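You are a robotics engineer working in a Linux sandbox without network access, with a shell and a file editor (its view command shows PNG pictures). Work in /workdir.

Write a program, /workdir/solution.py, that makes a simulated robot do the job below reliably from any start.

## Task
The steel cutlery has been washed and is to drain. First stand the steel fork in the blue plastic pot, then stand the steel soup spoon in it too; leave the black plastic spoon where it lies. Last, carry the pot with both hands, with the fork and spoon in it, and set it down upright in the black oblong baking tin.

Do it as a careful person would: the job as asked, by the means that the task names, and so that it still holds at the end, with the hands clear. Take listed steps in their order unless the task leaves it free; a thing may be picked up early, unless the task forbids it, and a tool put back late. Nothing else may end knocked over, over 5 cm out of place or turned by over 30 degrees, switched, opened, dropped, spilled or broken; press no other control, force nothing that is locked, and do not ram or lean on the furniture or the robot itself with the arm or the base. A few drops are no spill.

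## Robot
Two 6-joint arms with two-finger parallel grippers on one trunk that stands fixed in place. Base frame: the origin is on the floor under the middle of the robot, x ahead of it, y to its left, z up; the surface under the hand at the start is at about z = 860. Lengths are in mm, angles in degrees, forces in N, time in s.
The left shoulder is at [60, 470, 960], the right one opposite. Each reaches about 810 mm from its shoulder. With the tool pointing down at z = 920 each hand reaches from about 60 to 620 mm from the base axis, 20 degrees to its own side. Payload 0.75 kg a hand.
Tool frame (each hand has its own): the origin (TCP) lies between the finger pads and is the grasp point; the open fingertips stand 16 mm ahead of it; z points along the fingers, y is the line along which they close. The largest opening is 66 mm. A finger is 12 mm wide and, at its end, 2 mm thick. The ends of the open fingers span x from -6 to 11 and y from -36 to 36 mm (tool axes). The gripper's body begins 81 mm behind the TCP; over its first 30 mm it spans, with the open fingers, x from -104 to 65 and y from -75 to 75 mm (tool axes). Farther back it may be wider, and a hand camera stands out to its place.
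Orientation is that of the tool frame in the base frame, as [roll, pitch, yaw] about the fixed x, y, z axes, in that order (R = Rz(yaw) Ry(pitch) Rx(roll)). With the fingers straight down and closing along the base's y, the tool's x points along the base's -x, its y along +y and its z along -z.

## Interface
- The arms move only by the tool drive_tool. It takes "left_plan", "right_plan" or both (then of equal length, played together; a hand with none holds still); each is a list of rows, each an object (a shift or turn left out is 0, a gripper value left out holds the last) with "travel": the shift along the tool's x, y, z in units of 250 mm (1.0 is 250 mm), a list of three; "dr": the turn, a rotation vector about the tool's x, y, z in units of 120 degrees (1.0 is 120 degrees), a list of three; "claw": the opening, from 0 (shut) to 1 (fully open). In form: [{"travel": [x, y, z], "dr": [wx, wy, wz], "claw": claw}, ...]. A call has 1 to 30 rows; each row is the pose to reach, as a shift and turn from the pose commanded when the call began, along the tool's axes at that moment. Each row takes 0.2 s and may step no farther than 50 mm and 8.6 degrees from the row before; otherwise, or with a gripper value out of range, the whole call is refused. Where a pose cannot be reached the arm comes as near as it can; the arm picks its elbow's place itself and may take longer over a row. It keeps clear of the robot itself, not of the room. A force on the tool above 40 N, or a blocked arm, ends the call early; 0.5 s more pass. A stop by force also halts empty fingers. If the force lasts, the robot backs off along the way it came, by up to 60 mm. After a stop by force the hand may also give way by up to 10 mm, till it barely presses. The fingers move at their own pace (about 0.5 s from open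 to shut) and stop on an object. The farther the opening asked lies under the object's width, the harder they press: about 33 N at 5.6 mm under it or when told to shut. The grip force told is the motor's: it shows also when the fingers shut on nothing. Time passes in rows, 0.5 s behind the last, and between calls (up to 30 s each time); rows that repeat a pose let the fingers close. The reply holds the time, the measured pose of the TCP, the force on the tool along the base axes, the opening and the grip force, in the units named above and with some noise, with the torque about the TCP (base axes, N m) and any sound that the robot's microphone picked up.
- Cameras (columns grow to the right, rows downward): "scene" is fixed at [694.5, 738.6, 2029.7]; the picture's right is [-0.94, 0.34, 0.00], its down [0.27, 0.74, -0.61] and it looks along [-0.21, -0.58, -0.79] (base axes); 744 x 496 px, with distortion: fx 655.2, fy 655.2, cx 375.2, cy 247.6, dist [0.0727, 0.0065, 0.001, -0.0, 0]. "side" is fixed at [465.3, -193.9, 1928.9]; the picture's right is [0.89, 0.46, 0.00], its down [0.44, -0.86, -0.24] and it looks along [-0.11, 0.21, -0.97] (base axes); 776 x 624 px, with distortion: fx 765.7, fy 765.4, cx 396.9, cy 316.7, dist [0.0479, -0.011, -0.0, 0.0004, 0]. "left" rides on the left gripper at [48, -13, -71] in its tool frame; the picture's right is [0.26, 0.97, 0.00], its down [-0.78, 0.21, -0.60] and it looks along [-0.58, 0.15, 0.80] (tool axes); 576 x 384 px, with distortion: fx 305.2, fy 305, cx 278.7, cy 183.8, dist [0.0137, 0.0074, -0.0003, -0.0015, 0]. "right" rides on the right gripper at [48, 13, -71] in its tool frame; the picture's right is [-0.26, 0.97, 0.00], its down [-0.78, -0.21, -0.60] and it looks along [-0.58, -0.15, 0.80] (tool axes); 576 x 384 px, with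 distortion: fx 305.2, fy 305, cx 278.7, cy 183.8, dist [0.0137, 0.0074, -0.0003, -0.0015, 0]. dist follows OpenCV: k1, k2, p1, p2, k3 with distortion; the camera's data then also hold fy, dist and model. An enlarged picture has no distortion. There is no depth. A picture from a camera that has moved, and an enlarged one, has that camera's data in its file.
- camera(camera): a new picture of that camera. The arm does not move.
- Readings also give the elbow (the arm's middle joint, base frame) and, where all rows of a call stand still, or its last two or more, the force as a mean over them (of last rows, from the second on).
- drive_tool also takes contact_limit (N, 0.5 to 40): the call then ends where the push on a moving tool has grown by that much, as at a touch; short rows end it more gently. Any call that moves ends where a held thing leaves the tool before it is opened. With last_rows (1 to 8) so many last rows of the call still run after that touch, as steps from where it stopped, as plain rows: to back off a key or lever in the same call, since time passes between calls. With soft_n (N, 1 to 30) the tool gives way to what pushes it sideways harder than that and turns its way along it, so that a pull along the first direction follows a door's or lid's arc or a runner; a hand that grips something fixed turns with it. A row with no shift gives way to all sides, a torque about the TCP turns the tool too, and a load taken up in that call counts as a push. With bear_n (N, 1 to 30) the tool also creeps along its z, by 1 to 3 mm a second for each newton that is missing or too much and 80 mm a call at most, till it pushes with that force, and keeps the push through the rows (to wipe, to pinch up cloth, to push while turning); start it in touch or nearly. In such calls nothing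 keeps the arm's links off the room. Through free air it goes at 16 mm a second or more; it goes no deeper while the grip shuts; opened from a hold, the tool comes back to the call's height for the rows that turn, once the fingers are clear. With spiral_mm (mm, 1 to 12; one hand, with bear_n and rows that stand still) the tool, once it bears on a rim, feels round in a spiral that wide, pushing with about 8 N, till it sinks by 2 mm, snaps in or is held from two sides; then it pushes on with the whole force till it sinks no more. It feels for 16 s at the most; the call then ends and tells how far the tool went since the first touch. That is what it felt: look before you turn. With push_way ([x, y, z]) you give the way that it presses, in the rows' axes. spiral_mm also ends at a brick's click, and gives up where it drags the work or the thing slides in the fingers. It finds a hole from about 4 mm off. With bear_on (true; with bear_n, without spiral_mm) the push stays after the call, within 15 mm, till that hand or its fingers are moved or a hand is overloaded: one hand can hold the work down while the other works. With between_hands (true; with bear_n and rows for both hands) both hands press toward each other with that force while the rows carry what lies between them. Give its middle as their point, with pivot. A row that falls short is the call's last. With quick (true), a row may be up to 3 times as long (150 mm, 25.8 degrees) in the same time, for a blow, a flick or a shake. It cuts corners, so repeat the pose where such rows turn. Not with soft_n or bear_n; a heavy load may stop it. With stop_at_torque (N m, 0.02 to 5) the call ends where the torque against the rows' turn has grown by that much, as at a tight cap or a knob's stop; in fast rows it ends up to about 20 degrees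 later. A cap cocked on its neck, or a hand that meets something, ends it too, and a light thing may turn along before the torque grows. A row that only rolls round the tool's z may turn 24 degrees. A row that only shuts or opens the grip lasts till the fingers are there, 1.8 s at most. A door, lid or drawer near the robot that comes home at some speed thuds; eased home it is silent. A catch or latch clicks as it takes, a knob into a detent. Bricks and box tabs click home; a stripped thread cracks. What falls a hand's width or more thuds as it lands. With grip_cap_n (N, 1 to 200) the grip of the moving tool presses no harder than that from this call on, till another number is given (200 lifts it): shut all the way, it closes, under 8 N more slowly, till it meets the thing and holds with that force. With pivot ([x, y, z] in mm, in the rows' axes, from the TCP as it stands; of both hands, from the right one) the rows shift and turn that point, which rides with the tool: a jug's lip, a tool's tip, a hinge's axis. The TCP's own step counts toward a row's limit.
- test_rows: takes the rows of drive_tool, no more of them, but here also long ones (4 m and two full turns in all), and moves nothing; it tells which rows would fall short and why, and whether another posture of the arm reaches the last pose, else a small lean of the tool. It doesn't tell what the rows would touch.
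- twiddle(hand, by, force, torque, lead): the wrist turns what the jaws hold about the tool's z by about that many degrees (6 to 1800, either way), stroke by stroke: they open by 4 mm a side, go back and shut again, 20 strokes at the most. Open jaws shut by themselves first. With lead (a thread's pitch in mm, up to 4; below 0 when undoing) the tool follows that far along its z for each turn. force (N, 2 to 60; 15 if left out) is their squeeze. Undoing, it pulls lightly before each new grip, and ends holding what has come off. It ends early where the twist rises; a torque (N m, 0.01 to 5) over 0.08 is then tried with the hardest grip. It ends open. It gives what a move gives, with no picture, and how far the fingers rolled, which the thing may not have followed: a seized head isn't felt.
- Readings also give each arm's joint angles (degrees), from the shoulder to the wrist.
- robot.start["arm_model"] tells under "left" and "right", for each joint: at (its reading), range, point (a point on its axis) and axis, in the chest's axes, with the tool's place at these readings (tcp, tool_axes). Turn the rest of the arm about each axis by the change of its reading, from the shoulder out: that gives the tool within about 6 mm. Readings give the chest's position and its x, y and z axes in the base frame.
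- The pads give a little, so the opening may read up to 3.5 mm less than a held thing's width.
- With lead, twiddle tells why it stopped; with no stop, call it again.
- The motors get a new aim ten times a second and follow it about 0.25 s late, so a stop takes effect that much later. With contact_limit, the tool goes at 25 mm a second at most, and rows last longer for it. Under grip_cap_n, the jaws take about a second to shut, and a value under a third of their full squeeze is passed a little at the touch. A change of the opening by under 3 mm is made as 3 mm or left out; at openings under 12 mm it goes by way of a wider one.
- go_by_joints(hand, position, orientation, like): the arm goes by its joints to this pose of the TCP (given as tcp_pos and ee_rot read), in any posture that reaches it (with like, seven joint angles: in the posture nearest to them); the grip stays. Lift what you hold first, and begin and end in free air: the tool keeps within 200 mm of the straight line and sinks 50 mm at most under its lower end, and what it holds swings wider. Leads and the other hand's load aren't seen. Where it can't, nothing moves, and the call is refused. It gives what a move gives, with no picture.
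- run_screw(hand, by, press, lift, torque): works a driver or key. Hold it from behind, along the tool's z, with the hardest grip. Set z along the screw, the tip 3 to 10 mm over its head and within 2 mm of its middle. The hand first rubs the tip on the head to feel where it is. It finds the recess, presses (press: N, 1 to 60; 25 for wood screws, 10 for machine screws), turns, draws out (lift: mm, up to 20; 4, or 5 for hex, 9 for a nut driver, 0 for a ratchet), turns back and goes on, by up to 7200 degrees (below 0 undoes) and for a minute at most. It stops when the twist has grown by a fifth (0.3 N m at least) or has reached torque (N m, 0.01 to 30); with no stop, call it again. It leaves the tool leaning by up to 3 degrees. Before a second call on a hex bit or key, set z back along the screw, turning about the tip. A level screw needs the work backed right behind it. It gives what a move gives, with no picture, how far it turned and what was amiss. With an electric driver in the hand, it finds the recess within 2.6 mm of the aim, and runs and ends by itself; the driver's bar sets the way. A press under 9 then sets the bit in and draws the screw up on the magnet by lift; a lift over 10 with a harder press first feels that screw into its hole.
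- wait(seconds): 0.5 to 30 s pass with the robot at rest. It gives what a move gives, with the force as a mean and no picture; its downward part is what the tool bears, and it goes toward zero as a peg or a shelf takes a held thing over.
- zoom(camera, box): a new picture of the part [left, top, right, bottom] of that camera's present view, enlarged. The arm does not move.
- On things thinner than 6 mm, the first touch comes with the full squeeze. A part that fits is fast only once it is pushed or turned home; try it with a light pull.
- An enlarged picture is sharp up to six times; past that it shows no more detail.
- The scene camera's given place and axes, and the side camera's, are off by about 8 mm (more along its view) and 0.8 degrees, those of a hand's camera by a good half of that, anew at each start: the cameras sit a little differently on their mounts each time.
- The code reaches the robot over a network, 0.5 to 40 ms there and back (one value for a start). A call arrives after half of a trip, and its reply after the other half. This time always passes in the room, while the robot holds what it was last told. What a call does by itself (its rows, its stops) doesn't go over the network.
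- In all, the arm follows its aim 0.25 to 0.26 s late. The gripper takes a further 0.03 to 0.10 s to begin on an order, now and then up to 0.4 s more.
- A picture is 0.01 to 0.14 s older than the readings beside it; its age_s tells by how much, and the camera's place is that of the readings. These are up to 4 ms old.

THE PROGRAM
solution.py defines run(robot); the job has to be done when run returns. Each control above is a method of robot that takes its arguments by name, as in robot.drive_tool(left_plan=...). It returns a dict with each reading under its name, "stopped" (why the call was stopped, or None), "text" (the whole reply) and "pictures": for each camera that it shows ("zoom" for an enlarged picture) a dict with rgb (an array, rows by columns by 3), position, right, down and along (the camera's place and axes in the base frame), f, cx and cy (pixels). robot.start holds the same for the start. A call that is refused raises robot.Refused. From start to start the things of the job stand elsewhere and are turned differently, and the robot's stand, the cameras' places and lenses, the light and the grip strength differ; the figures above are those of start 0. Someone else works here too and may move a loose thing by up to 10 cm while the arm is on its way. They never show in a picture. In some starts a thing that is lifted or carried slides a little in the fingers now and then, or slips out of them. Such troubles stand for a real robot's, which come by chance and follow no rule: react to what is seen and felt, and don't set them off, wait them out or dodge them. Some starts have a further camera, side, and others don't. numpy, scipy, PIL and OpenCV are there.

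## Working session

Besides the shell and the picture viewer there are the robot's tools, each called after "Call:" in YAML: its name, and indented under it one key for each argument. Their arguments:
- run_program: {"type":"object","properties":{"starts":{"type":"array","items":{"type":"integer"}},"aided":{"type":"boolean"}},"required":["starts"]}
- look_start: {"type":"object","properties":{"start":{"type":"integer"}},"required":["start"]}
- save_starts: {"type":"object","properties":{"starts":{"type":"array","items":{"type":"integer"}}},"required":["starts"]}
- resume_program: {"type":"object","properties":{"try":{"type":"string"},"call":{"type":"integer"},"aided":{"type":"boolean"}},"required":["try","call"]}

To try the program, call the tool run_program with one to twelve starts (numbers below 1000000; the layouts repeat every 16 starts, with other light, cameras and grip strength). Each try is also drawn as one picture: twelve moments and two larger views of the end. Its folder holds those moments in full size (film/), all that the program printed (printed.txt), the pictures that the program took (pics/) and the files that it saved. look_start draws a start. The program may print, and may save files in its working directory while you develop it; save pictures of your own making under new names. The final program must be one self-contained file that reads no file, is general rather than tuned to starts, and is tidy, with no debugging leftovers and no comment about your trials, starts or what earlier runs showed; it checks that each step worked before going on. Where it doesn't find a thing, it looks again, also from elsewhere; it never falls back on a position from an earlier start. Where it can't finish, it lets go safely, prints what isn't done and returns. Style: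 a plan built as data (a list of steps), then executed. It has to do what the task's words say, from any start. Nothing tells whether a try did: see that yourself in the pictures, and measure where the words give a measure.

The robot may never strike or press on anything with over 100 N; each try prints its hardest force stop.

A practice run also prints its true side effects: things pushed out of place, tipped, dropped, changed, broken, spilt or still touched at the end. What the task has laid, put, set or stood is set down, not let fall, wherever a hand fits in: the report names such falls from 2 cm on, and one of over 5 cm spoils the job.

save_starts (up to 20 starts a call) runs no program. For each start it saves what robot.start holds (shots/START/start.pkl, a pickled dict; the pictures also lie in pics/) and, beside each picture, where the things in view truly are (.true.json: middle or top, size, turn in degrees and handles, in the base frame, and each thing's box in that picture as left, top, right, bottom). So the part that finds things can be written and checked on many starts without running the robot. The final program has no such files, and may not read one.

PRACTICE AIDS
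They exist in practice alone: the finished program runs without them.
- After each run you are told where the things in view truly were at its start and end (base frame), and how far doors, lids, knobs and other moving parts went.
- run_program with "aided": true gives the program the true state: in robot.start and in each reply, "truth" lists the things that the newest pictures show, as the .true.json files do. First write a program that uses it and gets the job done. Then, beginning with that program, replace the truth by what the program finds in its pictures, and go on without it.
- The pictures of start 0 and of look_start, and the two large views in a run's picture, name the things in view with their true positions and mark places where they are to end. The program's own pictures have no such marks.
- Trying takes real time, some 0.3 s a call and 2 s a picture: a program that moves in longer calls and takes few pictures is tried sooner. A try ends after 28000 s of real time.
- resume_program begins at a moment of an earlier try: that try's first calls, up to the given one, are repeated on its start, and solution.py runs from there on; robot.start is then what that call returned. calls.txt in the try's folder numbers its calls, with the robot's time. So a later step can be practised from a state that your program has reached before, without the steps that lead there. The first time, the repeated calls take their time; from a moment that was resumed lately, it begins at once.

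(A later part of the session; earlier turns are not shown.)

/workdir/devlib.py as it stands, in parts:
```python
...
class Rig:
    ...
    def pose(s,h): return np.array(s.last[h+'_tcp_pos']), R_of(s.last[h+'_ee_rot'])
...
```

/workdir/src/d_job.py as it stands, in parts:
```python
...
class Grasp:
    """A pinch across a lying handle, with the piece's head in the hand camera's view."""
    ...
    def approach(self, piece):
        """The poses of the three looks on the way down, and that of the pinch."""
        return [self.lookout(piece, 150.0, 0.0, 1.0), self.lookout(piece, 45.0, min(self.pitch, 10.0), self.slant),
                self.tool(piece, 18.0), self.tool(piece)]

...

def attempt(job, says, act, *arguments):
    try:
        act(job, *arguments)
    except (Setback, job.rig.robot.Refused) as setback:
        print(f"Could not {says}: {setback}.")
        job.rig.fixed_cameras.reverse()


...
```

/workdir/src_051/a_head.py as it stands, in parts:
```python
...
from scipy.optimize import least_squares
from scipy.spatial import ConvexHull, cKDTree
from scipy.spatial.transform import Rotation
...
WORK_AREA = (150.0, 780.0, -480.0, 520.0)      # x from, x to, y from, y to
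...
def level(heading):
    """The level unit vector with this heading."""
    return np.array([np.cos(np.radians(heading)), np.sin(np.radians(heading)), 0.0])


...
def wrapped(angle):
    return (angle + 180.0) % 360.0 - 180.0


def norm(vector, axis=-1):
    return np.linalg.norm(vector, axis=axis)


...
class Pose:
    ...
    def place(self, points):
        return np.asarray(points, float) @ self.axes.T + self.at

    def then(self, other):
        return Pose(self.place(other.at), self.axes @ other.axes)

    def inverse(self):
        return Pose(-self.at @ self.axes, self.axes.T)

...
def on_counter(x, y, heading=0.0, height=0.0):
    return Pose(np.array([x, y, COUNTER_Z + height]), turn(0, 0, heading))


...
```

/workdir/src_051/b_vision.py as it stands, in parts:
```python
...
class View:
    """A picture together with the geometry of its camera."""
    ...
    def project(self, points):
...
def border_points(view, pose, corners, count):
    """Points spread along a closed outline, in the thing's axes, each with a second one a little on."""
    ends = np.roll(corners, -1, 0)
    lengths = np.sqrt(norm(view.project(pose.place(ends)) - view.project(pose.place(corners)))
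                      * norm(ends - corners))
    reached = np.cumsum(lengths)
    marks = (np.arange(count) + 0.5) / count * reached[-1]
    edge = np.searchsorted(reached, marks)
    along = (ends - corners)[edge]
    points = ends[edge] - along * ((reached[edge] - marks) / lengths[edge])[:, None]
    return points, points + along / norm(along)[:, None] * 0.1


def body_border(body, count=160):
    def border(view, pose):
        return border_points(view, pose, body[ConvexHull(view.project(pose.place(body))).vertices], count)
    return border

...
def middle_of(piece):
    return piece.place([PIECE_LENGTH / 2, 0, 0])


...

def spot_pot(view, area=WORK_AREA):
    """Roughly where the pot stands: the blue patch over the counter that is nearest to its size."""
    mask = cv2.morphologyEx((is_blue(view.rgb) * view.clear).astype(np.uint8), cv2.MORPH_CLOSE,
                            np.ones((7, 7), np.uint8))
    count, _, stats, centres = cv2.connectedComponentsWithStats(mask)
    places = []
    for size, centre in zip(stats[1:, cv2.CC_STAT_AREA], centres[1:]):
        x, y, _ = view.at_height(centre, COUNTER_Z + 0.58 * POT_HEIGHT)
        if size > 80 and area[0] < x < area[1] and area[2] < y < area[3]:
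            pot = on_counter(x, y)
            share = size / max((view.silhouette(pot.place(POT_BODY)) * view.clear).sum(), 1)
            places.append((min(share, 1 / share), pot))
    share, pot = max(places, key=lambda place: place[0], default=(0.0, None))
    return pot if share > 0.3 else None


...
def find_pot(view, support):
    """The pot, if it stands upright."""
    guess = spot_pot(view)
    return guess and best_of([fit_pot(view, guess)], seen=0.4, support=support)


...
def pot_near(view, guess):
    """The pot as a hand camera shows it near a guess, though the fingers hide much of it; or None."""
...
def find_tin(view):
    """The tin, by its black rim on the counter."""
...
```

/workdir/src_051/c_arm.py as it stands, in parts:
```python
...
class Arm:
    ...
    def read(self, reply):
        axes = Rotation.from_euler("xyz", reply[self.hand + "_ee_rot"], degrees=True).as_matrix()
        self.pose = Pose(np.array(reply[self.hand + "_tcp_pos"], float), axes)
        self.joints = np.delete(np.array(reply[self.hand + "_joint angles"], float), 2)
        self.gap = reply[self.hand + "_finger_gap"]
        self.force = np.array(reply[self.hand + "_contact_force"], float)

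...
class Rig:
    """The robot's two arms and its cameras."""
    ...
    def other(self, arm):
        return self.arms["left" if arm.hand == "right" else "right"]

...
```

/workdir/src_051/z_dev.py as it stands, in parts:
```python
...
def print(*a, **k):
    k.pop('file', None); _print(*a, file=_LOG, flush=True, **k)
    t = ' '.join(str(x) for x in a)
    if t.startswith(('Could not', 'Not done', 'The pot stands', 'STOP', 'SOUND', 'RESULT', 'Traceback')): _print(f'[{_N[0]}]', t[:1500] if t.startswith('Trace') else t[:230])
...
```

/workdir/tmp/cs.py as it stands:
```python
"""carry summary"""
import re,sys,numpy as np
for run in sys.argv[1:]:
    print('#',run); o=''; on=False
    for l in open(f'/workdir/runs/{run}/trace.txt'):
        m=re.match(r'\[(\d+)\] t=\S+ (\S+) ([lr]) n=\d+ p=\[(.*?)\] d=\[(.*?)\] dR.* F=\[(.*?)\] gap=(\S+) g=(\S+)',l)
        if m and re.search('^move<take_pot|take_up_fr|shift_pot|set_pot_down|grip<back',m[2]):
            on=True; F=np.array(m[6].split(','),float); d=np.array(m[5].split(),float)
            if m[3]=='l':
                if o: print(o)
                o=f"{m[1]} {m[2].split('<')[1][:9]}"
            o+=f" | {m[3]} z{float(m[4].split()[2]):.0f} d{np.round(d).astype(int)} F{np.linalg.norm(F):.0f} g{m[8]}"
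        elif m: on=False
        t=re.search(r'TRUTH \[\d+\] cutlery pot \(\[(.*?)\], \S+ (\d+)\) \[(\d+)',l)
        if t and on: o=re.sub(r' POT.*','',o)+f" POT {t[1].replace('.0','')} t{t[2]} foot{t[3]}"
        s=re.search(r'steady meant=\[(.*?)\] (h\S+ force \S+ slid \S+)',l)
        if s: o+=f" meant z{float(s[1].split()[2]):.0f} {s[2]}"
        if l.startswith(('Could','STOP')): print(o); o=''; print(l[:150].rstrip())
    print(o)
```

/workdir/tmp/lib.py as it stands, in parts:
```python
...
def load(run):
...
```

Call:
run_program:
  starts: [112,113,114,115,116,117,118,119,120,121,122,123]
  aided: false

```text
start 112: the program ran to its end; ended at 365 s after 276 calls; force stops 0; side effects: none; picture: runs/052_start112/film.png
truly, at the start (base frame, mm): fork middle [294.0, 180.0, 863.0], turned -90.0 degrees; cutlery pot middle [372.0, 57.0, 918.0], turned -92.0 degrees; soup spoon middle [368.0, -143.0, 863.0], turned -97.0 degrees; pie tin middle [631.0, 47.0, 877.0], turned 99.0 degrees; salad spoon middle [324.0, 350.0, 863.0], turned -90.0 degrees
truly, at the end (base frame, mm): fork middle [599.0, 44.0, 947.0], turned 167.0 degrees; cutlery pot middle [580.0, 41.0, 922.0], turned -96.0 degrees; soup spoon middle [592.0, 50.0, 948.0], turned -156.0 degrees; pie tin middle [631.0, 47.0, 877.0], turned 99.0 degrees; salad spoon middle [324.0, 350.0, 863.0], turned -90.0 degrees
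[200] Could not set the pot down in the tin: it has slid between the fingers.
[276] The pot stands in the tin with the fork and the spoon in it.

start 113: the program ran to its end; ended at 372 s after 286 calls; force stops 0; side effects: none; picture: runs/052_start113/film.png
truly, at the start (base frame, mm): fork middle [273.0, 229.0, 863.0], turned 102.0 degrees; cutlery pot middle [374.0, 100.0, 918.0], turned -90.0 degrees; soup spoon middle [275.0, -124.0, 863.0], turned -107.0 degrees; pie tin middle [620.0, 81.0, 877.0], turned 101.0 degrees; salad spoon middle [344.0, 400.0, 863.0], turned -90.0 degrees
truly, at the end (base frame, mm): fork middle [581.0, 76.0, 946.0], turned 158.0 degrees; cutlery pot middle [559.0, 74.0, 922.0], turned -88.0 degrees; soup spoon middle [575.0, 64.0, 947.0], turned 167.0 degrees; pie tin middle [620.0, 81.0, 877.0], turned 101.0 degrees; salad spoon middle [344.0, 400.0, 863.0], turned -90.0 degrees
truly, parts that move: utensil drawer slides from 0 (shut) to 351 (open) mm: 0 at the start, 0 to 0 on the way, 0 at the end; cutlery drawer slides from 0 (shut) to 351 (open) mm: 0 at the start, 0 to 0 on the way, 0 at the end
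[18] Could not pick up the fork: the fork is no longer under the hand.
[286] The pot stands in the tin with the fork and the spoon in it.

start 114: the program ran to its end; ended at 333 s after 259 calls; force stops 0; side effects: none; picture: runs/052_start114/film.png
truly, at the start (base frame, mm): fork middle [279.0, 187.0, 863.0], turned -89.0 degrees; cutlery pot middle [376.0, 50.0, 918.0], turned -90.0 degrees; soup spoon middle [276.0, -53.0, 862.0], turned 15.0 degrees; pie tin middle [610.0, 13.0, 877.0], turned 0.0 degrees; salad spoon middle [346.0, 350.0, 863.0], turned -90.0 degrees; drinking bottle cap middle [600.0, 510.0, 1077.0], turned -90.0 degrees
truly, at the end (base frame, mm): fork middle [590.0, 27.0, 947.0], turned 180.0 degrees; cutlery pot middle [569.0, 15.0, 922.0], turned -98.0 degrees; soup spoon middle [581.0, 31.0, 946.0], turned -150.0 degrees; pie tin middle [610.0, 13.0, 877.0], turned 0.0 degrees; salad spoon middle [346.0, 350.0, 863.0], turned -90.0 degrees
truly, parts that move: cutlery drawer slides from 0 (shut) to 351 (open) mm: 0 at the start, 0 to 0 on the way, 0 at the end; utensil drawer slides from 0 (shut) to 351 (open) mm: 0 at the start, 0 to 0 on the way, 0 at the end
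[165] Could not lift the pot: it has slid between the fingers.
[259] The pot stands in the tin with the fork and the spoon in it.

start 115: the program ran to its end; ended at 435 s after 324 calls; force stops 0; side effects: none; picture: runs/052_start115/film.png
truly, at the start (base frame, mm): fork middle [309.0, 127.0, 863.0], turned 104.0 degrees; cutlery pot middle [302.0, -37.0, 918.0], turned -100.0 degrees; soup spoon middle [366.0, -187.0, 863.0], turned -35.0 degrees; pie tin middle [646.0, -33.0, 877.0], turned 78.0 degrees; salad spoon middle [380.0, 300.0, 863.0], turned -90.0 degrees
truly, at the end (base frame, mm): fork middle [600.0, -52.0, 948.0], turned -171.0 degrees; cutlery pot middle [577.0, -58.0, 922.0], turned -77.0 degrees; soup spoon middle [592.0, -67.0, 946.0], turned 166.0 degrees; pie tin middle [646.0, -33.0, 877.0], turned 78.0 degrees; salad spoon middle [380.0, 300.0, 863.0], turned -90.0 degrees
truly, parts that move: utensil drawer slides from 0 (shut) to 351 (open) mm: 0 at the start, 0 to 0 on the way, 0 at the end
[95] STOP time: 146.8 | left_tcp_pos: [119.3, 331.6, 1074.9] | left_ee_rot: [-179.8, 0.1, 113.2] | left_contact_force: [2.5, -0.6, 2.0] | left_wrist_torque: [0.19, 0.08, -0.01] | left_finger_gap: 65.9 | left_gripper_force: 0.0 | left_j
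[95] Could not pick up the spoon: stopped in row 8 (right hand): the held thing left the tool; the commanded pose is now the measured one.
[96] Could not stand the spoon in the pot: the spoon is not in the hand.
[127] STOP time: 190.3 | left_tcp_pos: [118.9, 331.3, 1074.8] | left_ee_rot: [-179.8, 0.3, 113.1] | left_contact_force: [1.4, 0.0, 0.5] | left_wrist_torque: [0.02, 0.01, 0.01] | left_finger_gap: 65.9 | left_gripper_force: 0.0 | left_joi
[127] Could not pick up the spoon: stopped in row 8 (right hand): the held thing left the tool; the commanded pose is now the measured one.
[128] Could not stand the spoon in the pot: the spoon is not in the hand.
[275] Could not set the pot down in the tin: it has slid between the fingers.
[324] The pot stands in the tin with the fork and the spoon in it.

start 116: the program ran to its end; ended at 347 s after 261 calls; force stops 0; side effects: none; picture: runs/052_start116/film.png
truly, at the start (base frame, mm): fork middle [304.0, 112.0, 863.0], turned -4.0 degrees; cutlery pot middle [356.0, 0.0, 918.0], turned -90.0 degrees; soup spoon middle [311.0, -199.0, 863.0], turned -2.0 degrees; pie tin middle [554.0, -65.0, 877.0], turned -95.0 degrees; salad spoon middle [326.0, 300.0, 863.0], turned -90.0 degrees
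truly, at the end (base frame, mm): fork middle [558.0, -62.0, 946.0], turned 163.0 degrees; cutlery pot middle [536.0, -64.0, 922.0], turned -87.0 degrees; soup spoon middle [553.0, -62.0, 947.0], turned -157.0 degrees; pie tin middle [554.0, -65.0, 877.0], turned -95.0 degrees; salad spoon middle [326.0, 300.0, 863.0], turned -90.0 degrees; mug middle [377.0, 607.0, 905.0], turned -100.0 degrees
truly, parts that move: utensil drawer slides from 0 (shut) to 351 (open) mm: 0 at the start, 0 to 0 on the way, 0 at the end; cutlery drawer slides from 0 (shut) to 351 (open) mm: 0 at the start, 0 to 0 on the way, 0 at the end
[43] Could not stand the fork in the pot: the pot is not under the hand.
[261] The pot stands in the tin with the fork and the spoon in it.

start 117: the program ran to its end; ended at 347 s after 277 calls; force stops 0; side effects: none; picture: runs/052_start117/film.png
truly, at the start (base frame, mm): fork middle [364.0, 225.0, 863.0], turned -12.0 degrees; cutlery pot middle [265.0, 132.0, 918.0], turned -4.0 degrees; soup spoon middle [309.0, -162.0, 863.0], turned 174.0 degrees; pie tin middle [571.0, 24.0, 877.0], turned -86.0 degrees; salad spoon middle [324.0, 400.0, 863.0], turned -90.0 degrees
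truly, at the end (base frame, mm): fork middle [569.0, 57.0, 945.0], turned -172.0 degrees; cutlery pot middle [551.0, 47.0, 922.0], turned -3.0 degrees; soup spoon middle [554.0, 65.0, 946.0], turned -109.0 degrees; pie tin middle [571.0, 24.0, 877.0], turned -86.0 degrees; salad spoon middle [324.0, 400.0, 863.0], turned -90.0 degrees
truly, parts that move: utensil drawer slides from 0 (shut) to 351 (open) mm: 0 at the start, 0 to 0 on the way, 0 at the end; cutlery drawer slides from 0 (shut) to 351 (open) mm: 0 at the start, 0 to 0 on the way, 0 at the end
[277] The pot stands in the tin with the fork and the spoon in it.

start 118: the program ran to its end; ended at 349 s after 263 calls; force stops 0; side effects: none; picture: runs/052_start118/film.png
truly, at the start (base frame, mm): fork middle [258.0, 180.0, 863.0], turned 86.0 degrees; cutlery pot middle [387.0, 50.0, 918.0], turned -90.0 degrees; soup spoon middle [361.0, -145.0, 863.0], turned 75.0 degrees; pie tin middle [575.0, -36.0, 877.0], turned 88.0 degrees; salad spoon middle [357.0, 350.0, 863.0], turned -90.0 degrees
truly, at the end (base frame, mm): fork middle [595.0, -7.0, 946.0], turned 163.0 degrees; cutlery pot middle [574.0, -10.0, 922.0], turned -85.0 degrees; soup spoon middle [585.0, 8.0, 945.0], turned -136.0 degrees; pie tin middle [575.0, -36.0, 877.0], turned 88.0 degrees; salad spoon middle [357.0, 350.0, 863.0], turned -90.0 degrees
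truly, parts that move: towel drawer slides from 0 (shut) to 351 (open) mm: 0 at the start, 0 to 0 on the way, 0 at the end
[175] Could not lift the pot: it has slid between the fingers.
[263] The pot stands in the tin with the fork and the spoon in it.

start 119: the program ran to its end; ended at 334 s after 267 calls; force stops 0; side effects: none; picture: runs/052_start119/film.png
truly, at the start (base frame, mm): fork middle [281.0, 168.0, 863.0], turned -171.0 degrees; cutlery pot middle [353.0, 50.0, 918.0], turned -90.0 degrees; soup spoon middle [319.0, -172.0, 863.0], turned -15.0 degrees; pie tin middle [596.0, 170.0, 877.0], turned -67.0 degrees; salad spoon middle [323.0, 350.0, 863.0], turned -90.0 degrees
truly, at the end (base frame, mm): fork middle [584.0, 84.0, 945.0], turned 152.0 degrees; cutlery pot middle [565.0, 90.0, 922.0], turned -102.0 degrees; soup spoon middle [580.0, 72.0, 948.0], turned 169.0 degrees; pie tin middle [596.0, 170.0, 877.0], turned -67.0 degrees; salad spoon middle [323.0, 350.0, 863.0], turned -90.0 degrees
truly, parts that move: cutlery drawer slides from 0 (shut) to 351 (open) mm: 0 at the start, 0 to 0 on the way, 0 at the end; utensil drawer slides from 0 (shut) to 351 (open) mm: 0 at the start, 0 to 0 on the way, 0 at the end
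[197] Could not set the pot down in the tin: it has slid between the fingers.
[267] The pot stands in the tin with the fork and the spoon in it.

start 120: the program ran to its end; ended at 344 s after 278 calls; force stops 0; side effects: none; picture: runs/052_start120/film.png
truly, at the start (base frame, mm): fork middle [279.0, 193.0, 863.0], turned 173.0 degrees; cutlery pot middle [388.0, 50.0, 918.0], turned -90.0 degrees; soup spoon middle [350.0, -149.0, 863.0], turned 88.0 degrees; pie tin middle [597.0, 175.0, 877.0], turned -88.0 degrees; salad spoon middle [358.0, 350.0, 863.0], turned -90.0 degrees; drinking bottle cap middle [600.0, 510.0, 1077.0], turned -90.0 degrees
truly, at the end (base frame, mm): fork middle [569.0, 95.0, 947.0], turned 173.0 degrees; cutlery pot middle [548.0, 92.0, 922.0], turned -90.0 degrees; soup spoon middle [554.0, 112.0, 947.0], turned -135.0 degrees; pie tin middle [597.0, 175.0, 877.0], turned -88.0 degrees; salad spoon middle [358.0, 350.0, 863.0], turned -90.0 degrees
[278] The pot stands in the tin with the fork and the spoon in it.

start 121: the program ran to its end; ended at 397 s after 302 calls; force stops 0; side effects: none; picture: runs/052_start121/film.png
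truly, at the start (base frame, mm): fork middle [294.0, 180.0, 863.0], turned -90.0 degrees; cutlery pot middle [387.0, 103.0, 918.0], turned 108.0 degrees; soup spoon middle [369.0, -168.0, 863.0], turned -95.0 degrees; pie tin middle [594.0, 80.0, 877.0], turned -90.0 degrees; salad spoon middle [324.0, 350.0, 863.0], turned -90.0 degrees
truly, at the end (base frame, mm): fork middle [581.0, 86.0, 946.0], turned 176.0 degrees; cutlery pot middle [560.0, 79.0, 922.0], turned 108.0 degrees; soup spoon middle [571.0, 94.0, 945.0], turned -138.0 degrees; pie tin middle [594.0, 80.0, 877.0], turned -91.0 degrees; salad spoon middle [324.0, 350.0, 863.0], turned -90.0 degrees
[35] STOP time: 48.6 | left_tcp_pos: [294.3, 239.8, 932.7] | left_ee_rot: [179.9, 9.9, 89.2] | left_contact_force: [2.7, -1.0, 2.1] | left_wrist_torque: [0.2, 0.36, 0.0] | left_finger_gap: 0.0 | left_gripper_force: 25.7 | left_joint an
[35] Could not pick up the fork: stopped in row 6 (left hand): the held thing left the tool; the commanded pose is now the measured one.
[36] Could not stand the fork in the pot: the fork is not in the hand.
[302] The pot stands in the tin with the fork and the spoon in it.

start 122: the program ran to its end; ended at 367 s after 278 calls; force stops 0; side effects: none; picture: runs/052_start122/film.png
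truly, at the start (base frame, mm): fork middle [303.0, 180.0, 863.0], turned -90.0 degrees; cutlery pot middle [386.0, 129.0, 918.0], turned -17.0 degrees; soup spoon middle [427.0, -106.0, 863.0], turned 92.0 degrees; pie tin middle [605.0, 119.0, 877.0], turned -90.0 degrees; salad spoon middle [333.0, 350.0, 863.0], turned -90.0 degrees; drinking bottle cap middle [600.0, 510.0, 1077.0], turned -90.0 degrees
truly, at the end (base frame, mm): fork middle [570.0, 89.0, 945.0], turned 178.0 degrees; cutlery pot middle [550.0, 81.0, 922.0], turned -16.0 degrees; soup spoon middle [570.0, 76.0, 948.0], turned -165.0 degrees; pie tin middle [605.0, 119.0, 877.0], turned -90.0 degrees; salad spoon middle [333.0, 350.0, 863.0], turned -90.0 degrees
[19] Could not pick up the fork: the fork is no longer under the hand.
[278] The pot stands in the tin with the fork and the spoon in it.

start 123: the program ran to its end; ended at 327 s after 271 calls; force stops 0; side effects: none; picture: runs/052_start123/film.png
truly, at the start (base frame, mm): fork middle [288.0, 234.0, 863.0], turned -28.0 degrees; cutlery pot middle [275.0, 99.0, 918.0], turned 23.0 degrees; soup spoon middle [320.0, -155.0, 863.0], turned 169.0 degrees; pie tin middle [636.0, 95.0, 877.0], turned -88.0 degrees; salad spoon middle [352.0, 400.0, 863.0], turned -90.0 degrees
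truly, at the end (base frame, mm): fork middle [598.0, 13.0, 945.0], turned 171.0 degrees; cutlery pot middle [577.0, 11.0, 922.0], turned 26.0 degrees; soup spoon middle [590.0, 20.0, 948.0], turned -133.0 degrees; pie tin middle [636.0, 95.0, 877.0], turned -88.0 degrees; salad spoon middle [352.0, 400.0, 863.0], turned -90.0 degrees
truly, parts that move: cutlery drawer slides from 0 (shut) to 351 (open) mm: 0 at the start, 0 to 0 on the way, 0 at the end; utensil drawer slides from 0 (shut) to 351 (open) mm: 0 at the start, 0 to 0 on the way, 0 at the end
[271] The pot stands in the tin with the fork and the spoon in it.
```

View /workdir/runs/052_start123/film.png

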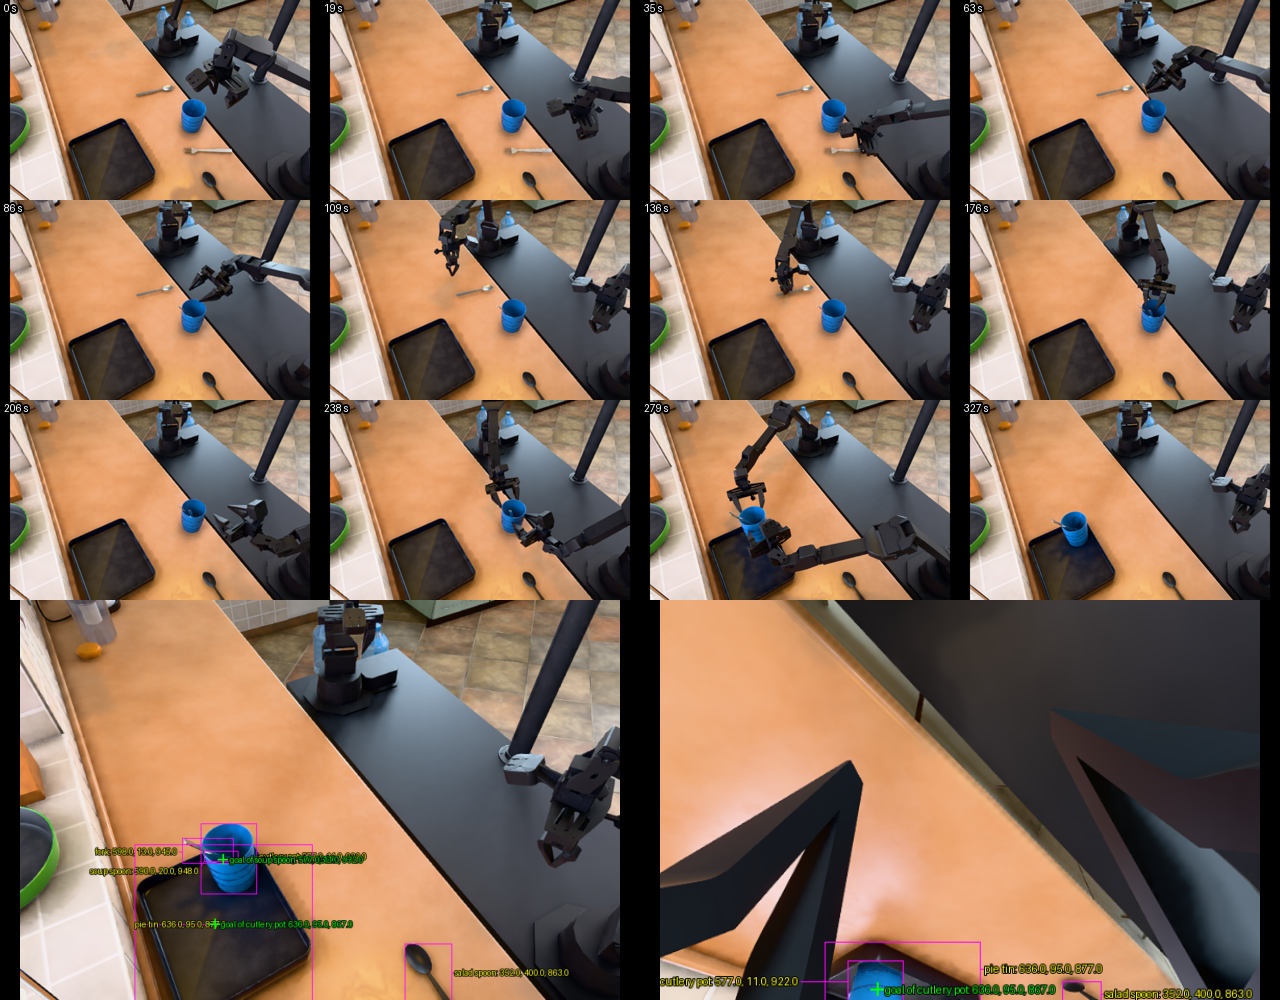

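```bash
cd /workdir && cp -r src src_052 && cat tmp/sum.py | head -50; python3 tmp/sum.py 052; ls runs/052_start123 runs/052_start123/film; cat build.sh
```

```text
"""one line for each run: setbacks and carry figures"""
import sys,re,glob,subprocess
for d in sorted(x for a in sys.argv[1:] for x in glob.glob(f'/workdir/runs/{a}*')):
    r=d.split('/')[-1]; L=subprocess.run(['python3','/workdir/tmp/cs.py',r],capture_output=True,text=True).stdout
    F=[int(x) for x in re.findall(r' F(\d+)',L)]; t=[int(x) for x in re.findall(r' t(\d+) foot',L)]; s=[float(x) for x in re.findall(r'slid ([-\d.]+)',L)]
    T=open(d+'/trace.txt').read()
    print(r,'Fmax',max(F,default=0),'tilt',max(t,default=0),'mean %.1f'%(sum(t)/max(len(t),1)),'slid',max(s,default=0),'|',' | '.join(x[10:75] for x in re.findall(r'Could not .*',T)),'|',T.strip().split('\n')[-1][:22])
052_start112 Fmax 31 tilt 0 mean 0.0 slid 6.1 | set the pot down in the tin: it has slid between the fingers. | The pot stands in the 
052_start113 Fmax 28 tilt 0 mean 0.0 slid 0.0 | pick up the fork: the fork is no longer under the hand. | The pot stands in the 
052_start114 Fmax 26 tilt 0 mean 0.0 slid 7.5 | lift the pot: it has slid between the fingers. | The pot stands in the 
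052_start115 Fmax 27 tilt 0 mean 0.0 slid 6.4 | pick up the spoon: stopped in row 8 (right hand): the held thing  | stand the spoon in the pot: the spoon is not in the hand. | pick up the spoon: stopped in row 8 (right hand): the held thing  | stand the spoon in the pot: the spoon is not in the hand. | set the pot down in the tin: it has slid between the fingers. | The pot stands in the 
052_start116 Fmax 29 tilt 0 mean 0.0 slid 0.0 | stand the fork in the pot: the pot is not under the hand. | The pot stands in the 
052_start117 Fmax 31 tilt 0 mean 0.0 slid 0.0 |  | The pot stands in the 
052_start118 Fmax 29 tilt 0 mean 0.0 slid 6.2 | lift the pot: it has slid between the fingers. | The pot stands in the 
052_start119 Fmax 30 tilt 0 mean 0.0 slid 6.5 | set the pot down in the tin: it has slid between the fingers. | The pot stands in the 
052_start120 Fmax 27 tilt 0 mean 0.0 slid 0.0 |  | The pot stands in the 
052_start121 Fmax 32 tilt 0 mean 0.0 slid 0.0 | pick up the fork: stopped in row 6 (left hand): the held thing le | stand the fork in the pot: the fork is not in the hand. | The pot stands in the 
052_start122 Fmax 28 tilt 0 mean 0.0 slid 0.0 | pick up the fork: the fork is no longer under the hand. | The pot stands in the 
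052_start123 Fmax 27 tilt 0 mean 0.0 slid 0.0 |  | The pot stands in the 
runs/052_start123:
calls.txt
film
film.png
log.pkl
pics
printed.txt
solution.py
trace.txt

runs/052_start123/film:
00_0s.png
01_19s.png
02_35s.png
03_63s.png
04_86s.png
05_109s.png
06_136s.png
07_176s.png
08_206s.png
09_238s.png
10_279s.png
11_327s.png
#!/bin/bash
cd /workdir
if [ "$1" = final ]; then cat src/a_head.py src/b_vision.py src/c_arm.py src/d_job.py > solution.py
else cat src/a_head.py src/b_vision.py src/c_arm.py src/d_job.py src/z_dev.py > solution.py; fi
python3 -m py_compile solution.py && wc -l solution.py
```

```bash
cd /workdir && cat tmp/lib.py | head -40; python3 -m pyflakes --version 2>&1 | head -1; cat src/[a-d]_*.py > tmp/final_check.py; python3 - <<'E'
import re,ast
s=open('/workdir/tmp/final_check.py').read()
t=ast.parse(s)
names=set()
for n in ast.walk(t):
    if isinstance(n,(ast.FunctionDef,ast.ClassDef)): names.add(n.name)
    if isinstance(n,(ast.Import,ast.ImportFrom)):
        for a in n.names: names.add(a.asname or a.name)
for n in t.body:
    if isinstance(n,ast.Assign):
        for x in n.targets:
            if isinstance(x,ast.Name): names.add(x.id)
for n in sorted(names):
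    c=len(re.findall(r'\b'+n+r'\b',s))
    if c<2: print('unused',n)
# unused locals / args
for f in ast.walk(t):
    if isinstance(f,ast.FunctionDef):
        st={};ld=set()
        for n in ast.walk(f):
            if isinstance(n,ast.Name):
                (ld.add(n.id) if isinstance(n.ctx,ast.Load) else st.setdefault(n.id,n.lineno))
        for a in f.args.args: st.setdefault(a.arg,f.lineno)
        for k,l in st.items():
            if k not in ld and k not in('_','self'): print('unused local',f.name,k,l)
E
```

```text
import sys,pickle,json,time,glob,os
os.chdir('/workdir')
exec(''.join(open(f'src/{n}.py').read() for n in ('a_head','b_vision','c_arm','d_job')))
np.set_printoptions(precision=1,suppress=True,linewidth=190)
def load(run):
    d=f'runs/{run}'; start,log=pickle.load(open(d+'/log.pkl','rb'))
    files=sorted(glob.glob(d+'/pics/*.png'),key=lambda f:int(os.path.basename(f).split('_')[0]))
    rd=lambda f: cv2.imread(f)[...,::-1].copy()
    for c,p in start['pictures'].items(): p['rgb']=rd(f'{d}/pics/000_{c}.png')
    files=[f for f in files if not os.path.basename(f).startswith('000_')]
    i=0
    for n,k,r in log:
        if isinstance(r,dict) and r.get('pictures'):
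            for c,p in r['pictures'].items():
                assert files[i].endswith(c+'.png'),(files[i],c); p['rgb']=rd(files[i]); p['file']=files[i]; i+=1
    return start,[None]+log
class FR:
    class Refused(Exception): pass
    def __init__(s,start): s.start=start
def view_at(start,log,n,rig=None):
    """the view of call n as the program had it"""
    rig=rig or Rig(FR(start)); v=None
    for name,k,r in log[1:n+1]:
        if not isinstance(r,dict): continue
        if 'left_tcp_pos' in r:
            for a in rig.arms.values(): a.read(r)
        if name=='camera' and k['camera'] in HANDS and (len(rig.mount_errors[k['camera']])<5 or r is log[n][2]): v=rig.hand_view(rig.arms[k['camera']],r['pictures'][k['camera']])
    name,k,r=log[n]
    if not(name=='camera' and k['camera'] in HANDS): v=View(list(r['pictures'].values())[0])
    return v,rig
def truth_at(start,log,n):
    t={}
    for r in [start]+[x[2] for x in log[1:n+1]]:
        if isinstance(r,dict):
            for th in r.get('truth') or []: t[th['name']]=th
    return t
def draw(v,items=(),mask=True,scale=1):
    im=v.rgb[...,::-1].astype(np.uint8).copy()
    if mask:
        cs,_=cv2.findContours((v.clear<.5).astype(np.uint8),cv2.RETR_LIST,cv2.CHAIN_APPROX_NONE); cv2.drawContours(im,cs,-1,(255,0,255),1)
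python3.13: No module named pyflakes
unused run
unused local spot_pot count 427
```

```bash
cd /workdir && cat > tmp/deg.py <<'E'
import pickle,sys,warnings,numpy as np,glob,collections
sys.path.insert(0,'/workdir/tmp')
import final_check as S
st=pickle.load(open(sorted(glob.glob('/workdir/shots/*/start.pkl'))[0],'rb'))
class R: start=st
rig=S.Rig(R)
arm=rig.arms['left']; pic=st['pictures']['left']
rng=np.random.default_rng(0); res=collections.Counter()
for i in range(250):
    view=S.View(pic)
    piece=S.on_counter(350,0,rng.uniform(-180,180),5)
    tool=S.Grasp(arm,42,10).approach(piece)[0]
    m=tool.then(arm.pose.inverse())
    view.eye=m.place(view.eye); view.axes=view.axes@m.axes.T
    d=rng.uniform(100,480); a=rng.uniform(-180,180)
    pot=S.Pose(S.middle_of(piece)*[1,1,0]+S.level(a)*d+S.UP*860)
    try:
        with warnings.catch_warnings(record=True) as w:
            warnings.simplefilter('always')
            r=S.pot_near(view,pot)
        res['warn' if w else 'ok']+=1
    except Exception as e:
        res[type(e).__name__]+=1; print(round(d),round(S.wrapped(a-piece.heading)),type(e).__name__)
print(res)
E
python3 tmp/deg.py
```

```text
438 161 QhullError
466 -138 QhullError
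469 171 QhullError
Counter({'ok': 247, 'QhullError': 3})
```

```bash
cd /workdir && python3 - <<'E'
import re
def sub(f,a,b):
    s=open(f).read(); assert s.count(a)==1,(f,a,s.count(a)); open(f,'w').write(s.replace(a,b))
sub('src/a_head.py','from scipy.spatial import ConvexHull, cKDTree','from scipy.spatial import cKDTree')
sub('src/b_vision.py','''        return border_points(view, pose, body[ConvexHull(view.project(pose.place(body))).vertices], count)
''','''        hull = cv2.convexHull(view.project(pose.place(body)).astype(np.float32), returnPoints=False)
        return border_points(view, pose, body[hull.ravel()], count)
''')
sub('src/b_vision.py','''                      * norm(ends - corners))
''','''                      * norm(ends - corners)) + 1e-9
''')
sub('src/b_vision.py','return points, points + along / norm(along)[:, None] * 0.1','return points, points + along / (norm(along)[:, None] + 1e-9) * 0.1')
sub('src/b_vision.py','count, _, stats, centres = cv2.connectedComponentsWithStats(mask)','_, _, stats, centres = cv2.connectedComponentsWithStats(mask)')
sub('src/b_vision.py','def spot_pot(view, area=WORK_AREA):','def spot_pot(view):')
sub('src/b_vision.py','if size > 80 and area[0] < x < area[1] and area[2] < y < area[3]:','if size > 80 and WORK_AREA[0] < x < WORK_AREA[1] and WORK_AREA[2] < y < WORK_AREA[3]:')
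E
grep -n "spot_pot\|ConvexHull" src/*.py; cp tmp/final_check.py tmp/old_check.py; cat src/[a-d]_*.py > tmp/final_check.py; python3 tmp/deg.py
cat > tmp/eq.py <<'E'
import pickle,sys,numpy as np,glob
sys.path.insert(0,'/workdir/tmp')
import final_check as S, old_check as O
np.set_printoptions(precision=2,suppress=True)
for f in sorted(glob.glob('/workdir/shots/*/start.pkl'))[:10]:
    st=pickle.load(open(f,'rb')); out=[]
    for c in ('scene','side'):
        if c in st['pictures']:
            r=[(M.find_pot(M.View(st['pictures'][c]),0.55),M.find_tin(M.View(st['pictures'][c]))) for M in (S,O)]
            out+=[None if a is None and b is None else ('X' if a is None or b is None else round(float(np.linalg.norm(a.at-b.at)),2)) for a,b in zip(*r)]
    class R: start=st
    a,b=S.Rig(R),O.Rig(R)
    print(f.split('/')[-2],out,[np.array(a.mount_errors[h])-np.array(b.mount_errors[h]) for h in S.HANDS])
E
python3 tmp/eq.py
```

```text
src/b_vision.py:283:def spot_pot(view):
src/b_vision.py:305:    guess = spot_pot(view)
Counter({'ok': 250})
0 [0.03, 1.04, 0.01, 0.02] [array([[ 0.,  0., -0.]]), array([], dtype=float64)]
1 [0.06, 0.03, 0.03, 0.01] [array([[ 0.01,  0.  , -0.02]]), array([[-0., -0., -0.]])]
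10 [0.01, 0.05, 0.01, 0.13] [array([[ 0.01,  0.  , -0.01]]), array([[ 0., -0., -0.]])]
11 [0.02, 0.11, 0.0, 0.02] [array([[-0.,  0.,  0.]]), array([[-0., -0., -0.]])]
12 [0.02, 0.01, 0.01, 0.08] [array([[ 0.  ,  0.01, -0.  ]]), array([[-0., -0., -0.]])]
13 [0.07, 0.04, 0.04, 0.01] [array([[-0.,  0.,  0.]]), array([[ 0.01, -0.  , -0.01]])]
14 [0.03, 0.0, 0.05, 0.0] [array([[0., 0., 0.]]), array([[-0.01,  0.  ,  0.  ]])]
15 [0.02, 0.01, 0.05, 0.22] [array([], dtype=float64), array([], dtype=float64)]
2 [0.15, 0.01, 0.01, 0.04] [array([[ 0.  , -0.  , -0.01]]), array([[ 0.  , -0.  , -0.01]])]
3 [0.07, 0.11, 0.07, 0.09] [array([], dtype=float64), array([[0., 0., 0.]])]
```

```bash
cd /workdir && python3 - <<'E'
def sub(f,a,b):
    s=open(f).read(); assert s.count(a)==1,(f,a,s.count(a)); open(f,'w').write(s.replace(a,b))
sub('src/d_job.py','''def attempt(job, says, act, *arguments):
    try:
        act(job, *arguments)
    except (Setback, job.rig.robot.Refused) as setback:
''','''def attempt(job, says, act, *arguments):
    """A refusal, or a picture that nothing can be fitted to, is a setback like any other."""
    try:
        act(job, *arguments)
    except (Setback, job.rig.robot.Refused, ValueError, cv2.error) as setback:
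''')
E
./build.sh && awk 'length>120' src/[a-d]_*.py
```

```text
1909 solution.py
```

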